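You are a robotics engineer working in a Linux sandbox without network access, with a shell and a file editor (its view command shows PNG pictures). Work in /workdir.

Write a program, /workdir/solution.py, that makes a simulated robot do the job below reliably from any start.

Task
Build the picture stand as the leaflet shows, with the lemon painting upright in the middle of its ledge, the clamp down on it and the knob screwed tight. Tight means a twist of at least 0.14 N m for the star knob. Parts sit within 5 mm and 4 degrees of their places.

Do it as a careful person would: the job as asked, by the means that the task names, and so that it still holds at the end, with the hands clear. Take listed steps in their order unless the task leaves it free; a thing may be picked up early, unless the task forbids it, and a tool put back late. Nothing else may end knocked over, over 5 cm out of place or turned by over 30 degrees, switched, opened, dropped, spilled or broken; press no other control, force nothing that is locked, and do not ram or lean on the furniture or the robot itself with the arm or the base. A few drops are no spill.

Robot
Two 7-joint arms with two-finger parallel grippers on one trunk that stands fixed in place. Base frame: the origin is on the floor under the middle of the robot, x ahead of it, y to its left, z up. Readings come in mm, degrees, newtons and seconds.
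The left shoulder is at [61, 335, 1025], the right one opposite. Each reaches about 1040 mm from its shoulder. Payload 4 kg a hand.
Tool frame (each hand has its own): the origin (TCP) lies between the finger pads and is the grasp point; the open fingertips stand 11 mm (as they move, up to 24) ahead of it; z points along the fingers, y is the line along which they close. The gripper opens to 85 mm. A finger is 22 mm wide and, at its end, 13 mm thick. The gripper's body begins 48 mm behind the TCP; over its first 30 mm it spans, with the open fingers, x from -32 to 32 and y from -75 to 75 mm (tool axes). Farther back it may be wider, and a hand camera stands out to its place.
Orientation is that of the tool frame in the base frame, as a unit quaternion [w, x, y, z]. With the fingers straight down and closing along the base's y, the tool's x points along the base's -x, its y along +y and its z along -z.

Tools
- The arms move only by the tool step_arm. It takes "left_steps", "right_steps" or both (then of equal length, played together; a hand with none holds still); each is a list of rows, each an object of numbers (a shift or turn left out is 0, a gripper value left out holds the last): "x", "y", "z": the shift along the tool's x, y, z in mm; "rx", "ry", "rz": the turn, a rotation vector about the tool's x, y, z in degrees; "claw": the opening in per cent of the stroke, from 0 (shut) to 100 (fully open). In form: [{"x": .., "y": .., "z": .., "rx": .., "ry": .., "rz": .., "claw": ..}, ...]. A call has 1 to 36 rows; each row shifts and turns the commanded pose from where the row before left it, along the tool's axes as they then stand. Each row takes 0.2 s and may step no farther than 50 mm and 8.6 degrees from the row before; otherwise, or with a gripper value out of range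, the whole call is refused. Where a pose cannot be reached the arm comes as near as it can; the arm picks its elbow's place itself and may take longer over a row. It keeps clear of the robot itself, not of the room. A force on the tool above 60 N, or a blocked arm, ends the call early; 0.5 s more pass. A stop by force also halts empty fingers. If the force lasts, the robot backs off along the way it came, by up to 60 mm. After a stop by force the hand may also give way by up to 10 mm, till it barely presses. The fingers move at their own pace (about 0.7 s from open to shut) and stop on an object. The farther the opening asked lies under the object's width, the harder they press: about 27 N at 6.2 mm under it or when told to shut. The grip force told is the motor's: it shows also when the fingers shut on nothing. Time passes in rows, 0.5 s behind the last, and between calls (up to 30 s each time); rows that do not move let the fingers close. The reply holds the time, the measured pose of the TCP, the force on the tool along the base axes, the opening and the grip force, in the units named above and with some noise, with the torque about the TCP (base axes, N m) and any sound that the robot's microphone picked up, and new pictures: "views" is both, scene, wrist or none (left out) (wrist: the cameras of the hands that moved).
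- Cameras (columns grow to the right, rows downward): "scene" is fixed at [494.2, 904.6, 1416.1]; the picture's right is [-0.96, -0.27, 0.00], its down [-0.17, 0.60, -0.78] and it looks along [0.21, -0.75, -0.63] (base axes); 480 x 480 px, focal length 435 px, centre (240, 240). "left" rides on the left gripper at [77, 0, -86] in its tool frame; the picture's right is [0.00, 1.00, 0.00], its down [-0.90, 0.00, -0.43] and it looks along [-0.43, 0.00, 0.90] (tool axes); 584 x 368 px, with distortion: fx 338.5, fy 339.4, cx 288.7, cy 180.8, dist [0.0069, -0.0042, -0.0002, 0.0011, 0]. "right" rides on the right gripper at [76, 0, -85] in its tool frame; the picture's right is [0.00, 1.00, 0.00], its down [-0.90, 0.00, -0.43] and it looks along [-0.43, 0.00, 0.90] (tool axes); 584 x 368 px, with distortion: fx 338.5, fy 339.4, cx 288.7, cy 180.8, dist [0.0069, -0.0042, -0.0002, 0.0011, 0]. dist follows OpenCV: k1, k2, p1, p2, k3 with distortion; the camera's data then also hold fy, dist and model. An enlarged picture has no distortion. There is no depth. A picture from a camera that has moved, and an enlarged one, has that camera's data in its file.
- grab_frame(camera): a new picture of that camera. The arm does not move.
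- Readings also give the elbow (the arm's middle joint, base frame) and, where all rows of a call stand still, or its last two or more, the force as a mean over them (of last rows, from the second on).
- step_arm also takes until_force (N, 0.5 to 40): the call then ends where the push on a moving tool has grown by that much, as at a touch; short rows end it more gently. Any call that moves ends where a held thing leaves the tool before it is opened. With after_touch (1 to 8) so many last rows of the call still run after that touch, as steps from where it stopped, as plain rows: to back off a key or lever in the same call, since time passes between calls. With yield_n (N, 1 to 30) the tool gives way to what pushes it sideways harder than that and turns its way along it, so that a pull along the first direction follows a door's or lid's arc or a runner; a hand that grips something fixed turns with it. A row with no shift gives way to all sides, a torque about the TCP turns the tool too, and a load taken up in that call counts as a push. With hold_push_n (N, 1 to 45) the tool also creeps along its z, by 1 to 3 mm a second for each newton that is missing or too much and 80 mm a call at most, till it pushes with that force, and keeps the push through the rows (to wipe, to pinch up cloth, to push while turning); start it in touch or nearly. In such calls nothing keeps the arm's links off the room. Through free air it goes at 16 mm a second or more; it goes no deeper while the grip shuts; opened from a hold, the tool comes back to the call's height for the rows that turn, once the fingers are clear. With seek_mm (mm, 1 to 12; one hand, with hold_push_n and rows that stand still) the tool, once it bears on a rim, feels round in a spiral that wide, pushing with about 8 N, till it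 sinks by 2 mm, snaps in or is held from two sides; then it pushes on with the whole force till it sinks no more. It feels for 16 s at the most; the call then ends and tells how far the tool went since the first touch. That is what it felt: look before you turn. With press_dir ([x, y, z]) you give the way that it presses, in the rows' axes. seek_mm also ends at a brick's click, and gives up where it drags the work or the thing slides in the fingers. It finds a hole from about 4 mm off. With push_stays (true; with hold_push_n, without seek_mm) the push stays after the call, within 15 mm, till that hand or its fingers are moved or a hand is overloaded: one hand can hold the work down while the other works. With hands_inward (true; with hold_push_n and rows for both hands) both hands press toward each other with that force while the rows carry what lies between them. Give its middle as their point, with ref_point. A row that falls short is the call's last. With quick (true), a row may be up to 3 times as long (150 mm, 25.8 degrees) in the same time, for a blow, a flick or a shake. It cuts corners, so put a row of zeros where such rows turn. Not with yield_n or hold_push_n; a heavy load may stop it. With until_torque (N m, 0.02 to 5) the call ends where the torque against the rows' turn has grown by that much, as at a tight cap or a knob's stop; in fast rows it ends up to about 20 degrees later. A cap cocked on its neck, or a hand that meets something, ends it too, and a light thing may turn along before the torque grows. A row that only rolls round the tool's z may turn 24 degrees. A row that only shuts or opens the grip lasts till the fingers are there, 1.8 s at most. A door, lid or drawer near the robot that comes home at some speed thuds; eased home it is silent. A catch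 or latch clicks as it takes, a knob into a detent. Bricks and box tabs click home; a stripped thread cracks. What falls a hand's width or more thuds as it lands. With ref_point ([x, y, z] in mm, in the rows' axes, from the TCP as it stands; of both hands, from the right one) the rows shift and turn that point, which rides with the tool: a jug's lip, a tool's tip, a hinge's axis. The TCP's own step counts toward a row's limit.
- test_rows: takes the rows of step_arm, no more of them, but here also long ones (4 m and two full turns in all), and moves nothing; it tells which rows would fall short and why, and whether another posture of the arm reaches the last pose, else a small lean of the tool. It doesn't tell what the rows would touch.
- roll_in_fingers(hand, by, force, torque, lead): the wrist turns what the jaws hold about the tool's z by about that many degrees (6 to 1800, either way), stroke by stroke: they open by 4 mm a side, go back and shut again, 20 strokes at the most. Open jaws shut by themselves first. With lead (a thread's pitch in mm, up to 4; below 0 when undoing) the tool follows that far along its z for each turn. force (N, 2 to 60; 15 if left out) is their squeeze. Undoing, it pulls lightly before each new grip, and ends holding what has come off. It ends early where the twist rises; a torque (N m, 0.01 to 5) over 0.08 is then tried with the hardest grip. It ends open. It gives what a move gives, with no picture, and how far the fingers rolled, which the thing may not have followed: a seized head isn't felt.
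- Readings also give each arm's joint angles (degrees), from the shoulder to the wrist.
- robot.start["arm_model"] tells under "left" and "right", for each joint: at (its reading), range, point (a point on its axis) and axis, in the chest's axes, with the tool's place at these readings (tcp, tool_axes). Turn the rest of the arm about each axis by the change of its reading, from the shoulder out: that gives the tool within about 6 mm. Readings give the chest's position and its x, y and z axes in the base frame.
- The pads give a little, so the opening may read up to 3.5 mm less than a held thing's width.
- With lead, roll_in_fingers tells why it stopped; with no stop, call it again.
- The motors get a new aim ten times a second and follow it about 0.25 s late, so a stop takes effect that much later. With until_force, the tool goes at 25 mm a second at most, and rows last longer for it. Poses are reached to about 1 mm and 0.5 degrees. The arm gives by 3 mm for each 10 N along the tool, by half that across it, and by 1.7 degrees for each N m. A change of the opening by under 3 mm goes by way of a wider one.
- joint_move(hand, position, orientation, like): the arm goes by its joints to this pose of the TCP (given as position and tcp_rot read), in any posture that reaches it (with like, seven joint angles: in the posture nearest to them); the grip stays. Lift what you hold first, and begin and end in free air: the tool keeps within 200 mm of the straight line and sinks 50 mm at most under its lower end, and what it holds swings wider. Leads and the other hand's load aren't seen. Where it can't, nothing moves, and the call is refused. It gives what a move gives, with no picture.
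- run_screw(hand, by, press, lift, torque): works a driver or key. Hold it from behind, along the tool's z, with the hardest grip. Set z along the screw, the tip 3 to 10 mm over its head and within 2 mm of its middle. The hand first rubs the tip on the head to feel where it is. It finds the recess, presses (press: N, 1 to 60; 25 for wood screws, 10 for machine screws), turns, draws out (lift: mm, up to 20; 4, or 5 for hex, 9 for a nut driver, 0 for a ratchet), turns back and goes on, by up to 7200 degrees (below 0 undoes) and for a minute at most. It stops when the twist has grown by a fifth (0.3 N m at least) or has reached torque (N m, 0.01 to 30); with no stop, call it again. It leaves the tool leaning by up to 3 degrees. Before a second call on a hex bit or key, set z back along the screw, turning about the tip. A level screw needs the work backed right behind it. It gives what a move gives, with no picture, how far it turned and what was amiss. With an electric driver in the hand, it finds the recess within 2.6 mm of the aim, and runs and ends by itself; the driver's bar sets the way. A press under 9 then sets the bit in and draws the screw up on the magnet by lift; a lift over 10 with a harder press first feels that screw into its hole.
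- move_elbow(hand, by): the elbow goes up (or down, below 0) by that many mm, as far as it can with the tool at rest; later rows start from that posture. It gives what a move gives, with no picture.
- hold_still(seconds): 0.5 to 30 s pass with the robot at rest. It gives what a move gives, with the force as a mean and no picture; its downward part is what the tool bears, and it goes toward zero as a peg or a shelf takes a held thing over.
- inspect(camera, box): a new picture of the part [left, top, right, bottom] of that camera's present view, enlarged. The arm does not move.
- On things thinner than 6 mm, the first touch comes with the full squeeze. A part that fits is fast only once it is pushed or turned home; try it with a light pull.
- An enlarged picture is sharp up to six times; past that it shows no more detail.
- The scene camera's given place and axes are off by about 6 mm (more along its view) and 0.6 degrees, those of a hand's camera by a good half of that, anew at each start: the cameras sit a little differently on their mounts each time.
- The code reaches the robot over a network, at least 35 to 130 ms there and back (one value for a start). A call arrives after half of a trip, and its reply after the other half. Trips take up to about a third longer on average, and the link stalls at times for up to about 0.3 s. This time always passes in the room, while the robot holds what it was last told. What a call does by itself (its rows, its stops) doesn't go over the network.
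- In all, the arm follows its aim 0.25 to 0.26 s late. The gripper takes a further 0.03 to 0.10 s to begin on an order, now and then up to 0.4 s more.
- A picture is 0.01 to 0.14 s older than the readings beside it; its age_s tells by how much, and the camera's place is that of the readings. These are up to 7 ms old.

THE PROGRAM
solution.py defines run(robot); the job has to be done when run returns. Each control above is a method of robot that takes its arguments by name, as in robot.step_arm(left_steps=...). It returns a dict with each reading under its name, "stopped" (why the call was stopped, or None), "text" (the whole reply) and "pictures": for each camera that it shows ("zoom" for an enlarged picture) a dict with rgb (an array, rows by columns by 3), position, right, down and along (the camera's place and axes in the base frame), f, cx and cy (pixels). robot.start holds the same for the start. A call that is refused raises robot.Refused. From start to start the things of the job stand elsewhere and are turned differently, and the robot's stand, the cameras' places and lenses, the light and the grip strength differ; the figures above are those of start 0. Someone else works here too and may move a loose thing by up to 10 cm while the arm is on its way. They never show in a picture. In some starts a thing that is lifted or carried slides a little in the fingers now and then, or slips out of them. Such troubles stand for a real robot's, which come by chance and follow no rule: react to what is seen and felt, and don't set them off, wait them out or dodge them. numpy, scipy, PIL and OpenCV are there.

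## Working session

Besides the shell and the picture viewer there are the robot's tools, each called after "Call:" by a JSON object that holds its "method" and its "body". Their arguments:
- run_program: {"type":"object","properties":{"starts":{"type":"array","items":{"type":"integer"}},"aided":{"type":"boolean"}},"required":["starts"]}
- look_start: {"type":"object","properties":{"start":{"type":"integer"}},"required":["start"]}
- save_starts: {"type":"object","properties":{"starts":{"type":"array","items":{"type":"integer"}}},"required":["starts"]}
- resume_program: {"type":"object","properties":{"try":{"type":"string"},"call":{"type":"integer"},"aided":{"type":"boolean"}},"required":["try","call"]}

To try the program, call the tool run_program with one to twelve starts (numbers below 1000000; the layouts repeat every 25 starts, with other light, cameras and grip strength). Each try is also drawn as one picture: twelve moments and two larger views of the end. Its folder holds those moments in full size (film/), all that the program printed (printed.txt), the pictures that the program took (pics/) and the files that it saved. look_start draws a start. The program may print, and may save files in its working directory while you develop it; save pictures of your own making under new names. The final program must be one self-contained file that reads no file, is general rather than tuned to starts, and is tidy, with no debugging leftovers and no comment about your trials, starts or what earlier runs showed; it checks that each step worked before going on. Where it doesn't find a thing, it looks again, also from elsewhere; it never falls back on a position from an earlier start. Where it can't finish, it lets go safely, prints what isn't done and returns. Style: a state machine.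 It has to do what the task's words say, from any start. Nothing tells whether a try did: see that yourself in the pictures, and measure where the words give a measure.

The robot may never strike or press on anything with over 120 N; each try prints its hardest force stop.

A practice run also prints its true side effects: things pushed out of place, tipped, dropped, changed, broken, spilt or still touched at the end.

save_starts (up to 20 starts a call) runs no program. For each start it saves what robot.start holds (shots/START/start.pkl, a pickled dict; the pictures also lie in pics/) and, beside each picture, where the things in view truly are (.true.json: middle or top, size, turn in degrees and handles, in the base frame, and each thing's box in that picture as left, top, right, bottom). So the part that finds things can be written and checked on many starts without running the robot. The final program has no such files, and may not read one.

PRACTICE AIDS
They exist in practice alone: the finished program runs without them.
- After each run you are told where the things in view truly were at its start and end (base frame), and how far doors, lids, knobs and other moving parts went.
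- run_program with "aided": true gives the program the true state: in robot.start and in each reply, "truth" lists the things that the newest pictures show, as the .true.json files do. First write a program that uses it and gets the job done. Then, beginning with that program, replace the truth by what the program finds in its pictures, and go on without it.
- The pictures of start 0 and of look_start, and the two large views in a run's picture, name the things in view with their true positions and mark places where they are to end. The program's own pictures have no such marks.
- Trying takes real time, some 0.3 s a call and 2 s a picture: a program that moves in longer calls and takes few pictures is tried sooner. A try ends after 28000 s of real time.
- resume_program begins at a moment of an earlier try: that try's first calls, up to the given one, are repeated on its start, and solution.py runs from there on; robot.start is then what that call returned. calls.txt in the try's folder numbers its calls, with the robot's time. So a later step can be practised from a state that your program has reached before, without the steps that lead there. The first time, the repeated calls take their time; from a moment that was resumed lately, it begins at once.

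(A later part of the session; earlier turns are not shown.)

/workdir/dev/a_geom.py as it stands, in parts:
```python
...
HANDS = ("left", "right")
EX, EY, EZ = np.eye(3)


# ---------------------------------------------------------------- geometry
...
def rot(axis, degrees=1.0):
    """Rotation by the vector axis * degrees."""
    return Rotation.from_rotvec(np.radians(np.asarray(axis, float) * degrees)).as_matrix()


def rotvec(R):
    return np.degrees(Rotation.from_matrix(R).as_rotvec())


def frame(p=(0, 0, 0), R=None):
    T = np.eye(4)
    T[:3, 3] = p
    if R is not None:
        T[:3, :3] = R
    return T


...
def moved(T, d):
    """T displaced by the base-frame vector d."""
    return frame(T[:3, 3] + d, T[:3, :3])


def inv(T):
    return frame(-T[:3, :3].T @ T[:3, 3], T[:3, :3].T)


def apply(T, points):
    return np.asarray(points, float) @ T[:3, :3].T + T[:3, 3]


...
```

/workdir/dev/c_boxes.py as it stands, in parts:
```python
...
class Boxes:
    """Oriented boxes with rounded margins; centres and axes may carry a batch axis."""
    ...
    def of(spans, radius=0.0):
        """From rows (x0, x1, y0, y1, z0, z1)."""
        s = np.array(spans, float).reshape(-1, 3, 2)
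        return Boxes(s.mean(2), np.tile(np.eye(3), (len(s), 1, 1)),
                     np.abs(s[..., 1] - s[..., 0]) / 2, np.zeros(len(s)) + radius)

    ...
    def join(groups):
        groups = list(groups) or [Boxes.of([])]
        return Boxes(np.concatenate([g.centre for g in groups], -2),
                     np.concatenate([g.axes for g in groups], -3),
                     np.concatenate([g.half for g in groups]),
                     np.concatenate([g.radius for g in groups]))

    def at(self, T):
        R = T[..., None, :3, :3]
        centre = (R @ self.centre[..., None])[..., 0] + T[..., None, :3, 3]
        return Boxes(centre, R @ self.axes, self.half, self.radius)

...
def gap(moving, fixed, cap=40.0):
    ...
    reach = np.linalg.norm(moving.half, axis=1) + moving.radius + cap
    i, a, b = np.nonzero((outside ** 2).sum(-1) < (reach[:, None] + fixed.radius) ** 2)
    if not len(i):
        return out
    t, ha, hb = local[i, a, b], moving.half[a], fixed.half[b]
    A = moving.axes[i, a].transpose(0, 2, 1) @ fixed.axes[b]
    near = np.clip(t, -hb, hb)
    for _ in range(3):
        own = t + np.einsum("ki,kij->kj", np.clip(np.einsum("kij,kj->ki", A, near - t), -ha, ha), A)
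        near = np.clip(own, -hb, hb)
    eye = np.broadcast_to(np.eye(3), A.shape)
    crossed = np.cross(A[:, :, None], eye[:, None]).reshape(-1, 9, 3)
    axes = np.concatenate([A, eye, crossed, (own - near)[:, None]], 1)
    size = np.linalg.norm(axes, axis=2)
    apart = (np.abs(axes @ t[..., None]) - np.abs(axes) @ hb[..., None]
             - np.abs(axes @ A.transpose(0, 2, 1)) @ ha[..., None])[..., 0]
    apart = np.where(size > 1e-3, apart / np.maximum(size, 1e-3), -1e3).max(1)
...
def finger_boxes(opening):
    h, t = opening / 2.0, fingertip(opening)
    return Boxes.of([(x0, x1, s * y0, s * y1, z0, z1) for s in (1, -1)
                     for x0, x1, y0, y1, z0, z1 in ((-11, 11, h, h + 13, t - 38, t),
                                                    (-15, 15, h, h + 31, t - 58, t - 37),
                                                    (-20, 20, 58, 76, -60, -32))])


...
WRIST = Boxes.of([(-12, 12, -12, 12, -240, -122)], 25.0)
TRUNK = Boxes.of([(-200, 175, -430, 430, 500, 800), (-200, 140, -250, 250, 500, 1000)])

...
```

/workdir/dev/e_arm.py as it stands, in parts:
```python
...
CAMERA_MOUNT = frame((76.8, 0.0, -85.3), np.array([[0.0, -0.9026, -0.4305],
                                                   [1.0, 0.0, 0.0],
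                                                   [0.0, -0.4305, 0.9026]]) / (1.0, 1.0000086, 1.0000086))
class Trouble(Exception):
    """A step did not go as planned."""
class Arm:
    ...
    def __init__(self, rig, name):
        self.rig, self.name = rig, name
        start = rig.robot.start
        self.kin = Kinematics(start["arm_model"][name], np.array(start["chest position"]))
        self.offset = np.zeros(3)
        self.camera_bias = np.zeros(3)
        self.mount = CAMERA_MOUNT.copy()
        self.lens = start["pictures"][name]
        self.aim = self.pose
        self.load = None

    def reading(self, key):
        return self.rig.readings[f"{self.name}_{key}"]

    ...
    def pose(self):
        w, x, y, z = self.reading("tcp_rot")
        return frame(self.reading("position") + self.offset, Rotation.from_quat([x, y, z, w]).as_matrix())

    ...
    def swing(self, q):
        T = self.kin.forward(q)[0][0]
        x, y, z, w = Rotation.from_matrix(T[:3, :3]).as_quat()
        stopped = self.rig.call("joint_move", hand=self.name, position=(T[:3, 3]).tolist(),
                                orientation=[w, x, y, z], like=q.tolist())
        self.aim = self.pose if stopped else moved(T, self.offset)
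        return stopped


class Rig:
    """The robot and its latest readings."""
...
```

View /tmp/m.png

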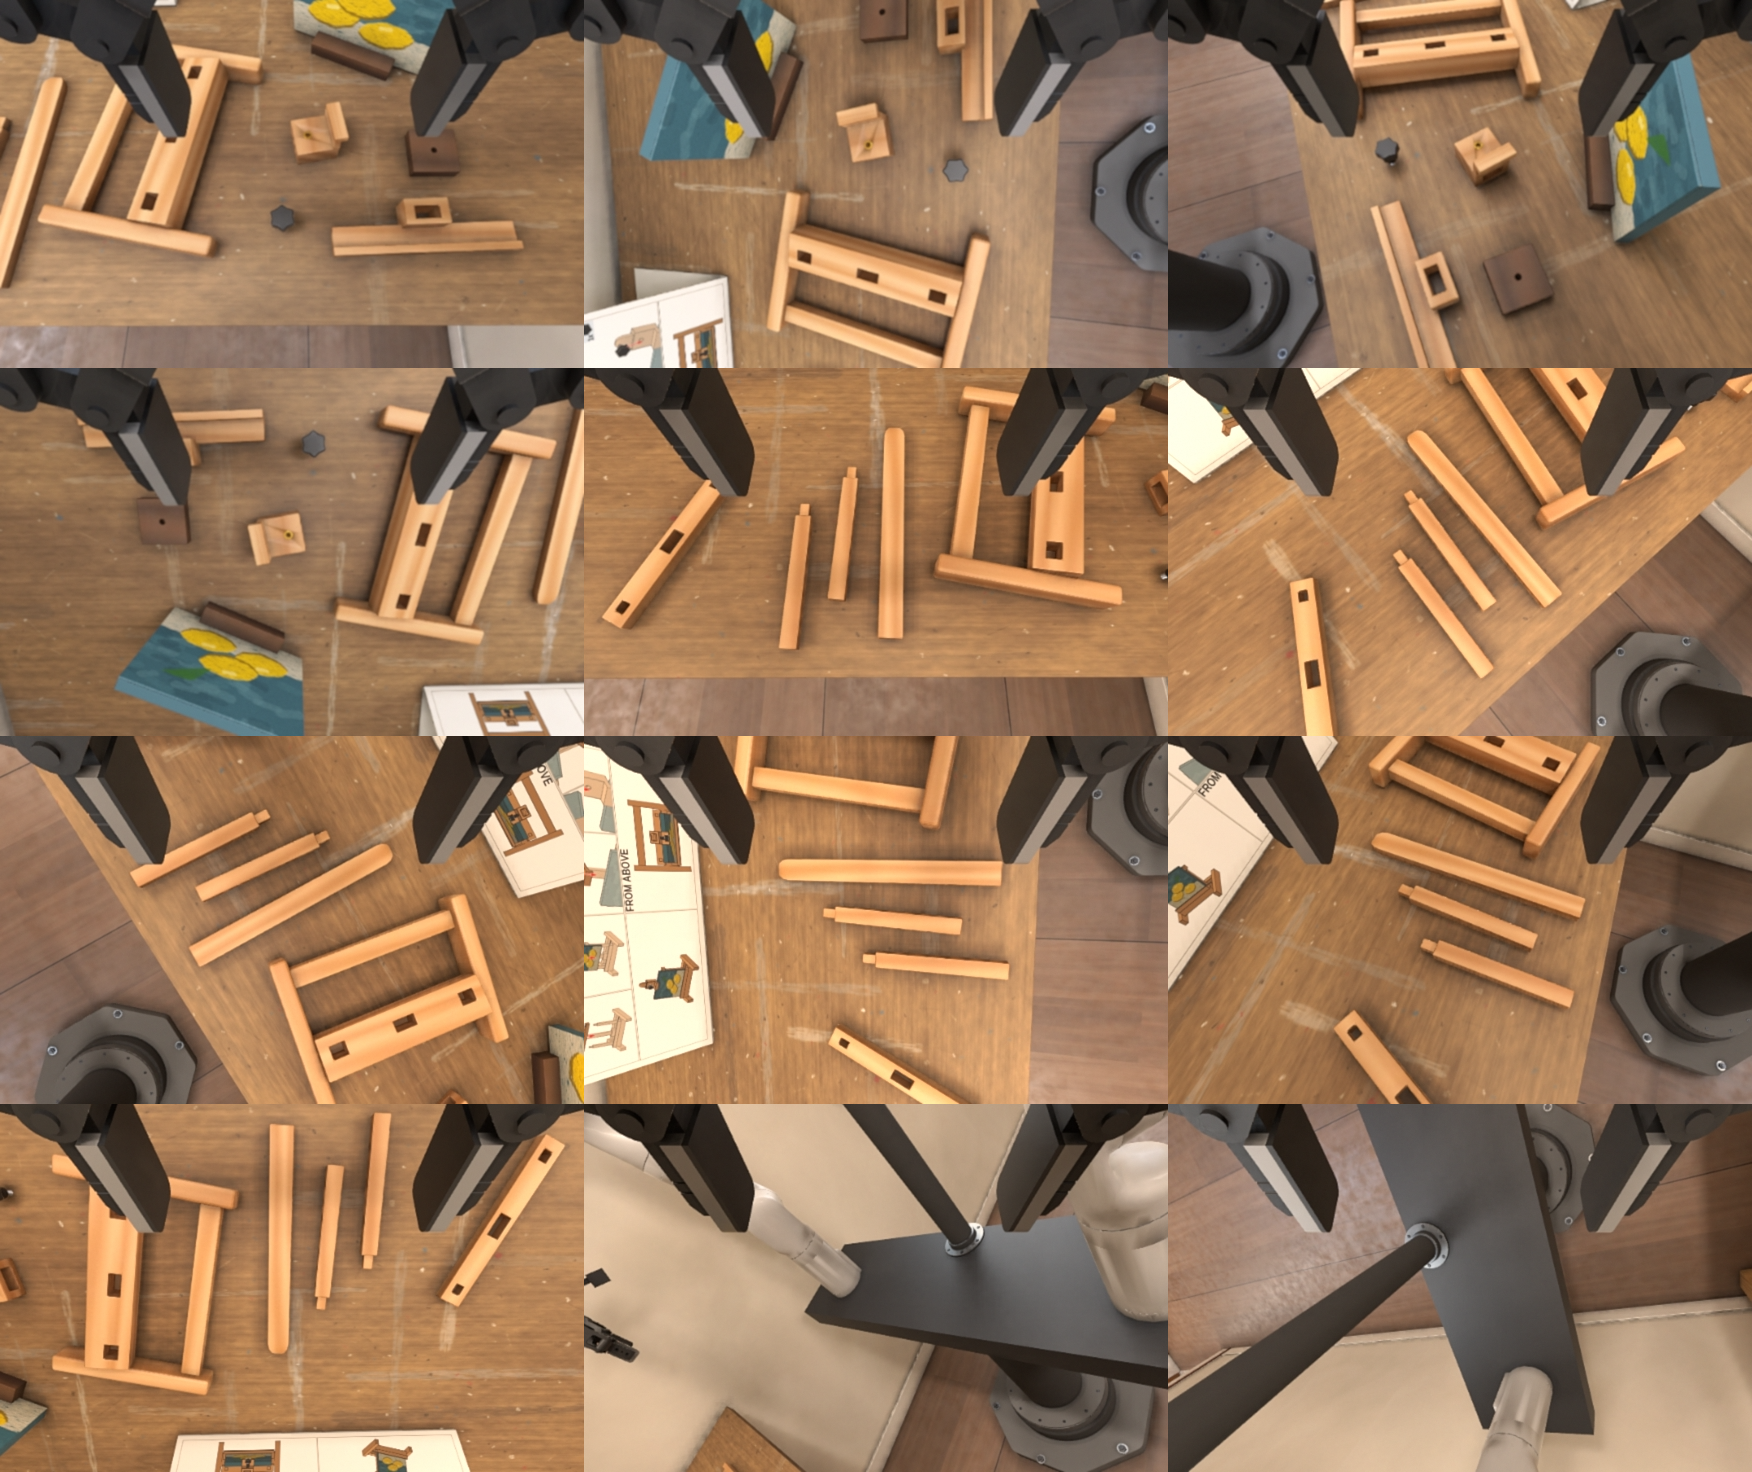

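```bash
cd /workdir; python3 - <<'E'
import re
s=open('dev/c_boxes.py').read()
s=s.replace("TRUNK = Boxes.of([(-200, 175, -430, 430, 500, 800), (-200, 140, -250, 250, 500, 1000)])","TRUNK = Boxes.of([(-170, 170, -430, 430, 600, 760), (-130, -20, -45, 45, 700, 1900)])")
open('dev/c_boxes.py','w').write(s)
E
cat > dev/f_pic.py <<'E'
# ---------------------------------------------------------------- pictures

class Picture:
    """A hand camera's picture, tied to the pose that the tool had."""

    def __init__(self, data, arm, blockers):
        self.arm, self.blockers = arm, blockers
        self.rgb = np.ascontiguousarray(data["rgb"])
        self.height, self.width = self.rgb.shape[:2]
        self.f = float(data["f"])
        self.centre = np.array([data["cx"], data["cy"]]) - 0.5
        if "dist" in data:
            given = np.array([[self.f, 0, self.centre[0]], [0, data["fy"], self.centre[1]], [0, 0, 1]])
            square = given.copy()
            square[1, 1] = self.f
            maps = cv2.initUndistortRectifyMap(given, np.array(data["dist"], float), None, square,
                                               (self.width, self.height), cv2.CV_32FC1)
            self.rgb = cv2.remap(self.rgb, *maps, cv2.INTER_CUBIC, borderMode=cv2.BORDER_REPLICATE)
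        axes = Rotation.from_matrix(np.stack([data[k] for k in ("right", "down", "along")], 1))
        self.reported = frame(data["position"], axes.as_matrix())
        self.tone = cv2.GaussianBlur(np.sqrt(self.rgb.astype(np.float32) / 255.0), (0, 0), 0.6)

    @property
    def tool(self):
        return moved(self.reported @ inv(CAMERA_MOUNT), self.arm.offset - self.arm.camera_bias)

    @property
    def pose(self):
        return self.tool @ self.arm.mount

    def project(self, points, pose=None):
        """Pixels and depths of base-frame points."""
        c = apply(inv(self.pose if pose is None else pose), points)
        depth = np.maximum(c[..., 2], 1e-3)
        return self.centre + self.f * c[..., :2] / depth[..., None], depth

    def rays(self, pixels):
        xy = (pixels - self.centre) / self.f
        return np.concatenate([xy, np.ones(xy.shape[:-1] + (1,))], -1)

    def on_plane(self, pixels, z):
        T = self.pose
        d = self.rays(pixels) @ T[:3, :3].T
        return T[:3, 3] + d * (z - T[2, 3]) / d[..., 2:]

    def inside(self, pixels, border=0.0):
        return ((pixels >= border) & (pixels <= (self.width - 1 - border, self.height - 1 - border))).all(-1)

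    def unblocked(self):
        """Mask of the pixels that the robot itself doesn't cover."""
        mask = np.full((self.height, self.width), 255, np.uint8)
        solids = Boxes(self.blockers.centre, self.blockers.axes,
                       self.blockers.half + self.blockers.radius[:, None] + 2.0, self.blockers.radius)
        for corners in solids.corners().reshape(-1, 8, 3):
            pixels, depth = self.project(corners)
            if depth.min() > 15.0:
                cv2.fillConvexPoly(mask, cv2.convexHull(pixels.clip(-4000, 4000).astype(np.int32)), 0)
        mask[:3] = mask[-3:] = mask[:, :3] = mask[:, -3:] = 0
        return mask

    def from_above(self, image, grid, z, mode=cv2.INTER_LINEAR):
        """The image redrawn on a level plane; rows run along x and columns along y."""
        T = inv(self.pose)
        K = np.array([[self.f, 0, self.centre[0]], [0, self.f, self.centre[1]], [0, 0, 1]])
        plane = np.array([[0, grid.step, grid.x0], [grid.step, 0, grid.y0], [0, 0, z], [0, 0, 1]])
        H = K @ T[:3] @ plane
        out = cv2.warpPerspective(image, H, grid.shape[::-1], flags=mode | cv2.WARP_INVERSE_MAP)
        rows, columns = np.ogrid[:grid.shape[0], :grid.shape[1]]
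        out[H[2, 0] * columns + H[2, 1] * rows + H[2, 2] < 20.0] = 0
        return out


class Grid:
    def __init__(self, x0, x1, y0, y1, step):
        self.x0, self.y0, self.step = x0, y0, step
        self.shape = (int((x1 - x0) / step), int((y1 - y0) / step))

    def place(self, row, column):
        return np.stack([self.x0 + row * self.step, self.y0 + column * self.step], -1)


def grain_matches(pictures, table):
    """Pixels of the same spots of the table's grain in pairs of pictures."""
    grid = Grid(450.0, 1050.0, -700.0, 850.0, 1.0)
    maps = []
    for picture in pictures:
        grey = picture.from_above(picture.tone.mean(2), grid, table, cv2.INTER_CUBIC)
        detail = cv2.GaussianBlur(grey, (0, 0), 0.9) - cv2.GaussianBlur(grey, (0, 0), 4.0)
        detail /= np.sqrt(cv2.GaussianBlur(detail ** 2, (0, 0), 8.0)) + 0.002
        seen = picture.from_above(picture.unblocked(), grid, table, cv2.INTER_NEAREST)
        calm = cv2.blur(np.abs(cv2.GaussianBlur(grey, (0, 0), 2.0) - cv2.GaussianBlur(grey, (0, 0), 6.0)), (5, 5))
        usable = cv2.erode(seen & ((calm < 0.022) * np.uint8(255)), np.ones((25, 25), np.uint8))
        maps.append((np.clip(128 + 45 * detail, 0, 255).astype(np.uint8), usable))
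    matches = []
    for i, j in itertools.combinations(range(len(pictures)), 2):
        spots = cv2.goodFeaturesToTrack(maps[i][0], 150, 0.05, 14, mask=maps[i][1] & maps[j][1], blockSize=11)
        if spots is None:
            continue
        spots = spots[:, 0].astype(int)
        spots = spots[((spots > 30) & (spots < np.array(grid.shape[::-1]) - 31)).all(1)]
        start = []
        for c, r in spots:
            score = cv2.matchTemplate(maps[j][0][r - 30:r + 31, c - 30:c + 31],
                                      maps[i][0][r - 13:r + 14, c - 13:c + 14], cv2.TM_CCOEFF_NORMED)
            _, best, _, (dc, dr) = cv2.minMaxLoc(score)
            if best > 0.65:
                start.append((c, r, c + dc - 17, r + dr - 17))
        if len(start) < 6:
            continue
        a, b = (np.array(start, np.float32)[:, k:k + 2].copy() for k in (0, 2))
        b, found, _ = cv2.calcOpticalFlowPyrLK(maps[i][0], maps[j][0], a, b, winSize=(25, 25), maxLevel=0,
                                               flags=cv2.OPTFLOW_USE_INITIAL_FLOW)
        pixels = []
        for picture, spot in ((pictures[i], a), (pictures[j], b)):
            xy = grid.place(spot[:, 1], spot[:, 0])[found[:, 0] > 0].astype(float)
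            pixels.append(picture.project(np.c_[xy, np.full(len(xy), table)])[0])
        matches.append((pictures[i], pictures[j], *pixels))
    return matches


def calibrate(arms, pictures, table):
    """Finds the cameras' true mounts, the offset between the arms and the table's height."""
    def residuals(x):
        for arm, v in zip(arms, x[:12].reshape(2, 6)):
            arm.mount = frame(CAMERA_MOUNT[:3, 3] + v[:3], CAMERA_MOUNT[:3, :3] @ rot(v[3:]))
        arms[1].offset = x[12:15].copy()
        return np.concatenate([(p.on_plane(a, x[15]) - q.on_plane(b, x[15]))[:, :2] for p, q, a, b in matches])

    x = np.r_[np.zeros(15), table]
    spread = np.r_[[3.0] * 3, [0.5] * 3, [3.0] * 3, [0.5] * 3, [0.8] * 3, 30.0]
    centre = x.copy()
    for scales in ((4.0, 2.0, 1.0, 0.5, 0.3), (0.5, 0.3, 0.3, 0.3)):
        matches = grain_matches(pictures, x[15])
        if sum(len(m[2]) for m in matches) < 60:
            raise Trouble("too little of the table's grain was seen to calibrate the cameras")
        for scale in scales:
            r = residuals(x)
            J = np.stack([(residuals(x + 0.01 * e) - r).ravel() / 0.01 for e in np.eye(16)], 1)
            w = np.repeat(1.0 / (1.0 + (r ** 2).sum(1) / scale ** 2) ** 2, 2)
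            H = (J.T * w) @ J + np.diag(spread ** -2.0)
            x = x - np.linalg.solve(H, (J.T * w) @ r.ravel() + (x - centre) / spread ** 2)
        error = np.median(np.linalg.norm(residuals(x), axis=1))
    return x[15], error


E
cat > dev/off.py <<'E'
import pickle,time,sys,glob
def load_code(*parts):
    src=''.join(open(f).read() for p in parts for f in sorted(glob.glob(f'/workdir/dev/{p}_*.py')))
    return src
class FakeRobot:
    class Refused(Exception): pass
    def __init__(s,start): s.start=start
E
cat > /tmp/cal.py <<'E'
exec(open('/workdir/dev/off.py').read()); exec(load_code(*'abcdef'))
np.set_printoptions(precision=2,suppress=True,linewidth=170)
D=pickle.load(open('runs/007_start0/log.pkl','rb'));L=D['log']
rig=Rig(FakeRobot(D['start'])); arms=[rig.arms[h] for h in HANDS]
def pic(l,d): return Picture(d,rig.arms[l['h']],finger_boxes(85).at(l['pose']))
for a in arms:
    b=np.array([l['full']['position']-apply(l['pose'],CAMERA_MOUNT[:3,3]) for l in L if l['h']==a.name])
    LL=[l for l in L if l['h']==a.name]
    A=np.concatenate([np.c_[l['pose'][:3,:3],np.eye(3)] for l in LL]); x=np.linalg.lstsq(A,b.ravel(),rcond=None)[0]
    print('bias',b.mean(0),b.std(0),x,(A@x-b.ravel()).std()); a.camera_bias=b.mean(0)
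    e=np.array([rotvec(inv(l['pose'])[:3,:3]@pic(l,l['full']).tool[:3,:3]) for l in LL]); print(e.mean(0),e.std(0))
def show():
    for a in arms: print('  ',a.mount[:3,3]-CAMERA_MOUNT[:3,3],rotvec(CAMERA_MOUNT[:3,:3].T@a.mount[:3,:3]),a.offset)
for names in [['survey'],['clamp','ledge','sticks','rail'],['survey','clamp','ledge','sticks','rail','base']]:
    P=[pic(l,l['full']) for l in L if l['name'] in names]
    for a in arms: a.mount=CAMERA_MOUNT.copy();a.offset=np.zeros(3)
    t=time.time(); z,e=calibrate(arms,P,740.); print(names,z,e,time.time()-t); show()
    M=grain_matches(P,z); print(sum(len(m[2]) for m in M))
    if names==['survey']:
      for p,q,a,b in M:
        d=(p.on_plane(a,z)-q.on_plane(b,z))[:,:2]; print(P.index(p),P.index(q),len(a),np.median(d,0),np.median(np.abs(d-np.median(d,0)),0))
pickle.dump([(a.mount,a.offset,a.camera_bias) for a in arms]+[z],open('/tmp/cal7.pkl','wb'))
E
python3 /tmp/cal.py
```

```text
bias [-0.45  0.51 -0.12] [0.25 0.33 0.21] [-0.07 -0.02 -0.79 -0.3   0.37 -0.78] 0.15392026886913757
[-0.01  0.    0.01] [0.05 0.06 0.03]
bias [ 0.98  0.81 -1.14] [0.48 0.48 0.31] [-0.66  0.05  0.68  0.66  0.68 -0.59] 0.15517754619223836
[-0.    0.03 -0.01] [0.05 0.05 0.04]
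['survey'] 739.0730171171355 0.2663509909674457 5.343615293502808
   [-2.46 -1.19  4.47] [0.13 0.   0.1 ] [0. 0. 0.]
   [ 3.02  1.49 -8.38] [-0.03  0.36  0.18] [ 0.11  0.34 -0.92]
3581
0 1 126 [-0.04 -0.27] [0.08 0.17]
0 2 124 [ 0.05 -0.07] [0.09 0.17]
0 3 148 [ 0.1  -0.15] [0.1  0.17]
0 4 58 [ 0.04 -0.18] [0.07 0.24]
0 5 37 [ 0.08 -0.24] [0.07 0.13]
0 6 69 [-0.06 -0.23] [0.08 0.16]
0 7 13 [-0.04 -0.27] [0.08 0.31]
0 8 7 [ 0.3  -0.04] [0.01 0.51]
0 9 69 [ 0.12 -0.15] [0.13 0.2 ]
1 2 113 [0.17 0.09] [0.07 0.17]
1 3 142 [0.19 0.05] [0.08 0.15]
1 4 53 [0.04 0.08] [0.06 0.16]
1 5 30 [0.04 0.04] [0.04 0.1 ]
1 6 77 [-0.09  0.11] [0.06 0.17]
1 8 10 [0.19 0.2 ] [0.06 0.21]
1 9 94 [0.18 0.13] [0.08 0.18]
2 3 135 [ 0.01 -0.  ] [0.07 0.14]
2 4 17 [-0.03 -0.01] [0.06 0.32]
2 6 36 [-0.17  0.06] [0.07 0.19]
2 9 39 [0.03 0.15] [0.07 0.16]
3 4 43 [-0.05  0.03] [0.09 0.18]
3 5 17 [ 0.03 -0.  ] [0.04 0.08]
3 6 69 [-0.23  0.02] [0.08 0.18]
3 7 12 [-0.14 -0.14] [0.09 0.24]
3 8 17 [0.1  0.16] [0.06 0.16]
3 9 94 [0.03 0.06] [0.1  0.14]
4 5 134 [-0.01 -0.14] [0.05 0.12]
4 6 132 [-0.17  0.01] [0.06 0.16]
4 7 130 [-0.13 -0.25] [0.07 0.11]
4 8 127 [ 0.01 -0.  ] [0.06 0.11]
4 9 145 [0.07 0.04] [0.08 0.11]
5 6 96 [-0.16  0.09] [0.05 0.14]
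5 7 138 [-0.11 -0.11] [0.06 0.15]
5 8 133 [0.   0.13] [0.03 0.11]
5 9 136 [0.08 0.17] [0.05 0.09]
6 7 103 [ 0.01 -0.24] [0.06 0.15]
6 8 83 [ 0.2  -0.02] [0.05 0.12]
6 9 150 [0.25 0.07] [0.07 0.14]
7 8 146 [0.14 0.23] [0.05 0.14]
7 9 150 [0.24 0.32] [0.06 0.11]
8 9 129 [0.07 0.05] [0.06 0.1 ]
['clamp', 'ledge', 'sticks', 'rail'] 739.4312717293824 0.4096986387405446 8.277674674987793
   [-2.12 -0.99  3.64] [ 0.13 -0.05  0.13] [0. 0. 0.]
   [ 3.27  1.51 -9.4 ] [-0.    0.35  0.15] [-0.02 -0.19 -1.12]
2732
['survey', 'clamp', 'ledge', 'sticks', 'rail', 'base'] 739.3543631725524 0.37460670543026126 41.32058906555176
   [-2.21 -1.28  3.75] [0.14 0.   0.1 ] [0. 0. 0.]
   [ 3.36  1.5  -9.4 ] [-0.02  0.36  0.17] [ 0.24 -0.14 -1.19]
20905
```

```bash
cd /workdir; cat > /tmp/cal2.py <<'E'
exec(open('/workdir/dev/off.py').read()); exec(load_code(*'abcdef'))
np.set_printoptions(precision=2,suppress=True,linewidth=170)
D=pickle.load(open('runs/007_start0/log.pkl','rb'));L=D['log']
rig=Rig(FakeRobot(D['start'])); arms=[rig.arms[h] for h in HANDS]
C=pickle.load(open('/tmp/cal7.pkl','rb'))
for a,c in zip(arms,C): a.mount,a.offset,a.camera_bias=c
def pic(l,d): return Picture(d,rig.arms[l['h']],finger_boxes(85).at(l['pose']))
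LL=[l for l in L if l['name'] in ['survey','clamp','ledge','sticks','rail','base']]
P=[pic(l,l['full']) for l in LL]
import os
if not os.path.exists('/tmp/M.pkl'):
    M=grain_matches(P,C[2]); pickle.dump([(P.index(p),P.index(q),a,b) for p,q,a,b in M],open('/tmp/M.pkl','wb'))
M=pickle.load(open('/tmp/M.pkl','rb'))
I=np.concatenate([[i]*len(a) for i,j,a,b in M]);Jx=np.concatenate([[j]*len(a) for i,j,a,b in M])
A=np.concatenate([m[2] for m in M]);B=np.concatenate([m[3] for m in M])
hand=np.array([HANDS.index(l['h']) for l in LL]); n=len(P)
def solve(src,lens,free,brot=False):
    T0=np.array([p.reported@inv(CAMERA_MOUNT) for p in P])
    if src=='read': T0[:,:3,3]=[l['pose'][:3,3] for l in LL]
    sp=np.r_[[5]*3,[.5]*3,[5]*3,[.5]*3,[2]*3,30,[lens]*8,[0.3 if brot else 1e-6]*6,np.tile([.3]*3+[.05]*3,n) if free else []]+1e-9
    def res(x):
        Ts=[]
        for k in range(n):
            v=x[6*hand[k]:][:6]; T=T0[k].copy(); T[:3,:3]=rot(x[24+3*hand[k]:][:3])@T[:3,:3]
            if free: T=T@frame(x[30+6*k:][:3],rot(x[33+6*k:][:3]))
            T=T@frame(CAMERA_MOUNT[:3,3]+v[:3],CAMERA_MOUNT[:3,:3]@rot(v[3:]))
            T[:3,3]+=x[12:15]*hand[k]; Ts.append(T)
        Ts=np.array(Ts); out=[]
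        for idx,px in((I,A),(Jx,B)):
            ln=x[16:24].reshape(2,4)[hand[idx]]
            xy=(px-P[0].centre-ln[:,1:3])/P[0].f/(1+ln[:,:1]/100); xy=xy*(1+ln[:,3:]/100*(xy**2).sum(1,keepdims=True))
            d=np.einsum('kij,kj->ki',Ts[idx,:3,:3],np.c_[xy,np.ones(len(xy))]); o=Ts[idx,:3,3]
            out.append((o+d*(740+x[15]-o[:,2:])/d[:,2:])[:,:2])
        return out[0]-out[1]
    x=np.zeros(len(sp))
    for sc in [4,2,1,.5,.3,.3,.3,.3,.3]:
        r=res(x);J=np.stack([(res(x+.01*e)-r).ravel()/.01 for e in np.eye(len(x))],1)
        w=np.repeat(1/(1+(r**2).sum(1)/sc**2)**2,2)*3
        x=x-np.linalg.solve((J.T*w)@J+np.diag(sp**-2.),(J.T*w)@r.ravel()+x/sp**2)
    print(src,lens,free,'err',np.median(np.linalg.norm(res(x),axis=1)).round(3),'\n  ',x[:16],'\n  ',x[16:30])
    if free: print(x[30:].reshape(-1,6).std(0)); return x[30:].reshape(-1,6)
for src in ['cam','read']:
    solve(src,0,False); solve(src,1,False); solve(src,1,False,True); solve(src,0,True);e=solve(src,1,True)
print(np.c_[hand,e])
E
python3 /tmp/cal2.py
```

```text
cam 0 False err 0.373 
   [-2.21 -1.27  3.75  0.14  0.    0.1   3.36  1.49 -9.41 -0.02  0.36  0.17 -1.18 -0.42 -0.17 -0.76] 
   [ 0. -0.  0. -0.  0.  0. -0.  0.  0. -0. -0.  0.  0. -0.]
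cam 1 False err 0.37 
   [-2.16 -1.28  3.38  0.09  0.    0.11  3.48  1.58 -9.5   0.01  0.39  0.17 -1.21 -0.37 -0.1  -0.73] 
   [ 0.07  0.01  0.42 -0.05  0.07  0.26 -0.19  0.07  0.   -0.   -0.    0.    0.   -0.  ]
cam 1 False err 0.351 
   [-2.09 -1.35  3.53  0.09  0.01  0.09  3.38  1.5  -9.36  0.01  0.39  0.17 -1.04 -0.23 -0.14 -0.81] 
   [ 0.08 -0.05  0.3   0.    0.02  0.18 -0.18  0.02  0.03  0.   -0.01  0.02  0.04  0.  ]
cam 0 True err 0.226 
   [-2.12 -1.26  3.76  0.14  0.    0.11  3.31  1.39 -9.4  -0.01  0.38  0.17 -1.16 -0.38 -0.22 -0.88] 
   [ 0.  0.  0. -0. -0.  0.  0.  0.  0.  0. -0.  0.  0.  0.]
[0.09 0.09 0.09 0.01 0.01 0.01]
cam 1 True err 0.226 
   [-2.09 -1.22  3.45  0.12  0.01  0.11  3.28  1.41 -9.42 -0.02  0.38  0.17 -1.18 -0.36 -0.12 -0.75] 
   [ 0.04  0.06  0.16 -0.01  0.    0.03  0.07  0.    0.    0.   -0.    0.    0.    0.  ]
[0.08 0.09 0.09 0.01 0.01 0.01]
read 0 False err 0.362 
   [-2.26 -1.18  2.84  0.15 -0.01  0.08  2.76  1.45 -8.88 -0.01  0.38  0.15  0.05 -0.09 -0.04  0.06] 
   [ 0. -0.  0. -0. -0.  0.  0.  0.  0.  0.  0.  0.  0.  0.]
read 1 False err 0.356 
   [-2.31 -1.28  2.8   0.16 -0.01  0.08  2.74  1.48 -8.87 -0.03  0.4   0.16  0.04 -0.07  0.05  0.13] 
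   [-0.09 -0.13 -0.   -0.19  0.02  0.14  0.15  0.09  0.    0.    0.    0.    0.    0.  ]
read 1 False err 0.335 
   [-2.34 -1.4   3.01  0.15 -0.02  0.1   2.7   1.4  -8.85 -0.02  0.4   0.15  0.2   0.09  0.03  0.07] 
   [-0.13 -0.29 -0.05 -0.13  0.    0.12  0.13  0.04  0.03  0.01  0.03  0.02  0.03  0.01]
read 0 True err 0.226 
   [-2.19 -1.28  2.96  0.14  0.    0.1   2.73  1.47 -8.79 -0.01  0.38  0.17 -0.13 -0.02 -0.17 -0.12] 
   [ 0.  0.  0. -0. -0.  0.  0.  0.  0.  0. -0.  0.  0.  0.]
[0.1  0.1  0.11 0.01 0.02 0.01]
read 1 True err 0.226 
   [-2.19 -1.25  2.76  0.13  0.01  0.1   2.7   1.48 -8.78 -0.01  0.38  0.17 -0.14 -0.01 -0.09 -0.03] 
   [ 0.02  0.05  0.12 -0.01 -0.    0.02  0.05  0.01  0.    0.   -0.    0.    0.    0.  ]
[0.1  0.1  0.11 0.01 0.01 0.01]
[[ 1.   -0.07  0.15 -0.13 -0.01  0.01 -0.02]
 [ 1.    0.18 -0.11 -0.04  0.01  0.01  0.01]
 [ 1.   -0.04  0.01  0.05 -0.01  0.    0.  ]
 [ 1.   -0.13 -0.06  0.02  0.   -0.02  0.  ]
 [ 1.   -0.03  0.05 -0.23  0.   -0.04  0.01]
 [ 1.   -0.02 -0.01  0.07 -0.   -0.01  0.01]
 [ 1.   -0.11 -0.17 -0.05 -0.02  0.01 -0.01]
 [ 1.    0.03  0.01 -0.04  0.01  0.01 -0.02]
 [ 1.   -0.01 -0.01 -0.06 -0.02  0.02  0.  ]
 [ 1.    0.26  0.1  -0.03 -0.02 -0.02 -0.01]
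 [ 1.    0.12 -0.09 -0.01  0.02  0.02 -0.02]
 [ 1.   -0.03 -0.17  0.07  0.01 -0.01 -0.01]
 [ 1.   -0.14 -0.03  0.09  0.    0.    0.02]
 [ 1.    0.07  0.15  0.05  0.01 -0.    0.02]
 [ 1.   -0.12  0.    0.08  0.    0.03 -0.  ]
 [ 1.    0.04  0.19  0.11  0.01 -0.01  0.01]
 [ 0.    0.11  0.15 -0.09 -0.02  0.01 -0.01]
 [ 0.   -0.23 -0.09  0.1  -0.    0.01 -0.  ]
 [ 0.    0.14  0.13 -0.07 -0.02  0.   -0.02]
 [ 0.    0.13  0.04 -0.3   0.   -0.01  0.02]
 [ 0.    0.03  0.1  -0.    0.01 -0.   -0.  ]
 [ 0.   -0.15 -0.23 -0.02  0.01 -0.    0.01]
 [ 0.    0.03 -0.02 -0.08  0.    0.02 -0.02]
 [ 0.    0.07 -0.07  0.01  0.01  0.01  0.01]
 [ 0.   -0.06 -0.09  0.17 -0.01  0.01 -0.  ]
 [ 0.    0.01 -0.05 -0.18 -0.01  0.01  0.01]
 [ 0.    0.01  0.06  0.02  0.02  0.   -0.  ]
 [ 0.    0.    0.13  0.16  0.02 -0.    0.  ]
 [ 0.   -0.07 -0.01  0.07 -0.   -0.03  0.  ]
 [ 0.   -0.02 -0.05  0.21 -0.01 -0.    0.  ]]
```

```bash
cd /workdir; python3 - <<'E'
s=open('dev/f_pic.py').read()
s=s.replace('''    def __init__(self, data, arm, blockers):
        self.arm, self.blockers = arm, blockers
''','''    def __init__(self, data, arm, position, blockers):
        self.arm, self.blockers = arm, blockers
''')
s=s.replace('''        self.reported = frame(data["position"], axes.as_matrix())
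''','''        self.tool = frame(position, axes.as_matrix() @ CAMERA_MOUNT[:3, :3].T)
''')
s=s.replace('''    @property
    def tool(self):
        return moved(self.reported @ inv(CAMERA_MOUNT), self.arm.offset - self.arm.camera_bias)

''','')
i=s.index('def calibrate')
s=s[:i]+'''def calibrate(arms, pictures):
    """Finds where the cameras sit on their mounts; returns the table's height."""
    def residuals(x):
        for arm, v in zip(arms, x[:12].reshape(2, 6)):
            arm.mount = frame(CAMERA_MOUNT[:3, 3] + v[:3], CAMERA_MOUNT[:3, :3] @ rot(v[3:]))
        z = TABLE_HEIGHT + x[12]
        return np.concatenate([(p.on_plane(a, z) - q.on_plane(b, z))[:, :2] for p, q, a, b in matches])

    def solve(x, scales, table_spread):
        spread = np.r_[np.tile([3.0, 3.0, 6.0, 0.5, 0.5, 0.5], 2), table_spread]
        share = np.concatenate([np.full(len(m[2]), 10.0 / (10 + len(m[2]))) for m in matches])
        for scale in scales:
            r = residuals(x)
            J = np.stack([(residuals(x + 0.01 * e) - r).ravel() / 0.01 for e in np.eye(13)], 1)
            w = np.repeat(3.0 * share / (1.0 + (r ** 2).sum(1) / scale ** 2) ** 2, 2)
            x = x - np.linalg.solve((J.T * w) @ J + np.diag(spread ** -2.0), (J.T * w) @ r.ravel() + x / spread ** 2)
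        return x

    x = np.zeros(13)
    for scales in ((8.0, 4.0, 2.0, 1.0, 0.7), (1.0, 0.7, 0.7, 0.7)):
        matches = grain_matches(pictures, TABLE_HEIGHT + x[12])
        if sum(len(m[2]) for m in matches) < 60:
            raise Trouble("too little of the table's grain was seen to calibrate the cameras")
        x = solve(x, scales, 30.0)
        residuals(x)
    free = x[12]
    if abs(x[12]) < 3.0:
        x = solve(x, (0.7, 0.7), 0.02)
    if np.median(np.linalg.norm(residuals(x), axis=1)) > 1.0:
        raise Trouble("the cameras' calibration did not settle")
    print("table", free, np.median(np.linalg.norm(residuals(x), axis=1)), x.round(2))  # DEV
    return TABLE_HEIGHT + x[12]


'''
open('dev/f_pic.py','w').write(s)
s=open('dev/e_arm.py').read()
s=s.replace('''        self.offset = np.zeros(3)
        self.camera_bias = np.zeros(3)
''','').replace('self.reading("position") + self.offset','self.reading("position")').replace('moved(T, self.offset)','T').replace('''        self.lens = start["pictures"][name]
''','')
open('dev/e_arm.py','w').write(s)
s=open('dev/a_geom.py').read()
s=s.replace('EX, EY, EZ = np.eye(3)\n','EX, EY, EZ = np.eye(3)\nTABLE_HEIGHT = 740.0\n')
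open('dev/a_geom.py','w').write(s)
E
cat > /tmp/cal.py <<'E'
exec(open('/workdir/dev/off.py').read()); exec(load_code(*'abcdef'))
np.set_printoptions(precision=2,suppress=True,linewidth=170)
D=pickle.load(open('runs/007_start0/log.pkl','rb'));L=D['log']
rig=Rig(FakeRobot(D['start'])); arms=[rig.arms[h] for h in HANDS]
def pic(l,d): return Picture(d,rig.arms[l['h']],l['pose'][:3,3],finger_boxes(85).at(l['pose']))
S=[l for l in L if l['name']=='survey']
for sel in [S,[S[i] for i in (0,1,3,4,6,9)],[S[i] for i in (0,2,3,5,7,8)],[l for l in L if l['name'] in ['survey','clamp','ledge','sticks','rail','base']]]:
    P=[pic(l,l['full']) for l in sel]
    for a in arms: a.mount=CAMERA_MOUNT.copy()
    t=time.time(); z=calibrate(arms,P); print(z,time.time()-t)
pickle.dump([a.mount for a in arms],open('/workdir/dev/cal7.pkl','wb'))
E
python3 /tmp/cal.py
python3 - <<'E'
import pickle
from PIL import Image, ImageDraw
L=pickle.load(open('/workdir/runs/007_start0/log.pkl','rb'))['log']
Z=[(i,k,l) for i,l in enumerate(L) for k in range(len(l['zooms']))]
print([(i,k,l['name']) for i,k,l in Z])
def m(sel,out,cols=3):
    M=Image.new('RGB',(584*cols,372*((len(sel)+cols-1)//cols)))
    for n,(i,k,l) in enumerate(sel):
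        im=Image.fromarray(l['zooms'][k]['rgb']); ImageDraw.Draw(im).text((3,3),f"{i} {k} {l['name']}",fill=(255,255,0))
        M.paste(im,((n%cols)*584,(n//cols)*372))
    M.save(out)
m([z for z in Z if z[2]['name'] in('clamp','knob') or (z[2]['name']=='ledge' and z[1]==1)][:12]+[z for z in Z if z[2]['name']=='painting'][-2:],'/tmp/m.png')
E
```

```text
table -0.01378941297706435 0.3146041214339648 [-2.26 -0.98  2.93  0.14 -0.02  0.08  2.76  1.3  -8.81 -0.02  0.39  0.16 -0.  ]
739.999856965734 6.846519947052002
table -1.281835780558275 0.27327644680394386 [-2.17 -1.22  3.02  0.13 -0.01  0.09  2.74  1.33 -8.78 -0.02  0.4   0.16 -0.  ]
739.9980636948306 2.3428871631622314
table 0.4519490248460268 0.25120116754178906 [-1.9  -1.62  2.75  0.13  0.02  0.02  2.71  1.47 -8.93 -0.01  0.37  0.11  0.  ]
740.0017619672287 2.8304390907287598
table 0.1061697081391954 0.36839347736101924 [-2.28 -1.13  2.89  0.15 -0.01  0.08  2.71  1.44 -8.74 -0.01  0.38  0.16  0.04]
740.042244805767 49.76730012893677
[(4, 0, 'clamp'), (5, 0, 'clamp'), (6, 0, 'clamp'), (7, 0, 'clamp'), (8, 0, 'knob'), (9, 0, 'knob'), (10, 0, 'ledge'), (10, 1, 'ledge'), (11, 0, 'ledge'), (11, 1, 'ledge'), (12, 0, 'ledge'), (12, 1, 'ledge'), (13, 0, 'ledge'), (13, 1, 'ledge'), (14, 0, 'painting'), (15, 0, 'painting'), (16, 0, 'painting'), (17, 0, 'base'), (17, 1, 'base'), (17, 2, 'base'), (18, 0, 'base'), (18, 1, 'base'), (18, 2, 'base'), (19, 0, 'base'), (19, 1, 'base'), (19, 2, 'base'), (20, 0, 'base'), (20, 1, 'base'), (20, 2, 'base'), (27, 0, 'base'), (28, 0, 'base'), (29, 0, 'painting'), (30, 0, 'sticks'), (30, 1, 'sticks'), (31, 0, 'rail'), (31, 1, 'rail'), (32, 0, 'sticks'), (32, 1, 'sticks'), (33, 0, 'rail'), (33, 1, 'rail'), (34, 0, 'sticks'), (34, 1, 'sticks'), (35, 0, 'rail'), (35, 1, 'rail')]
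```

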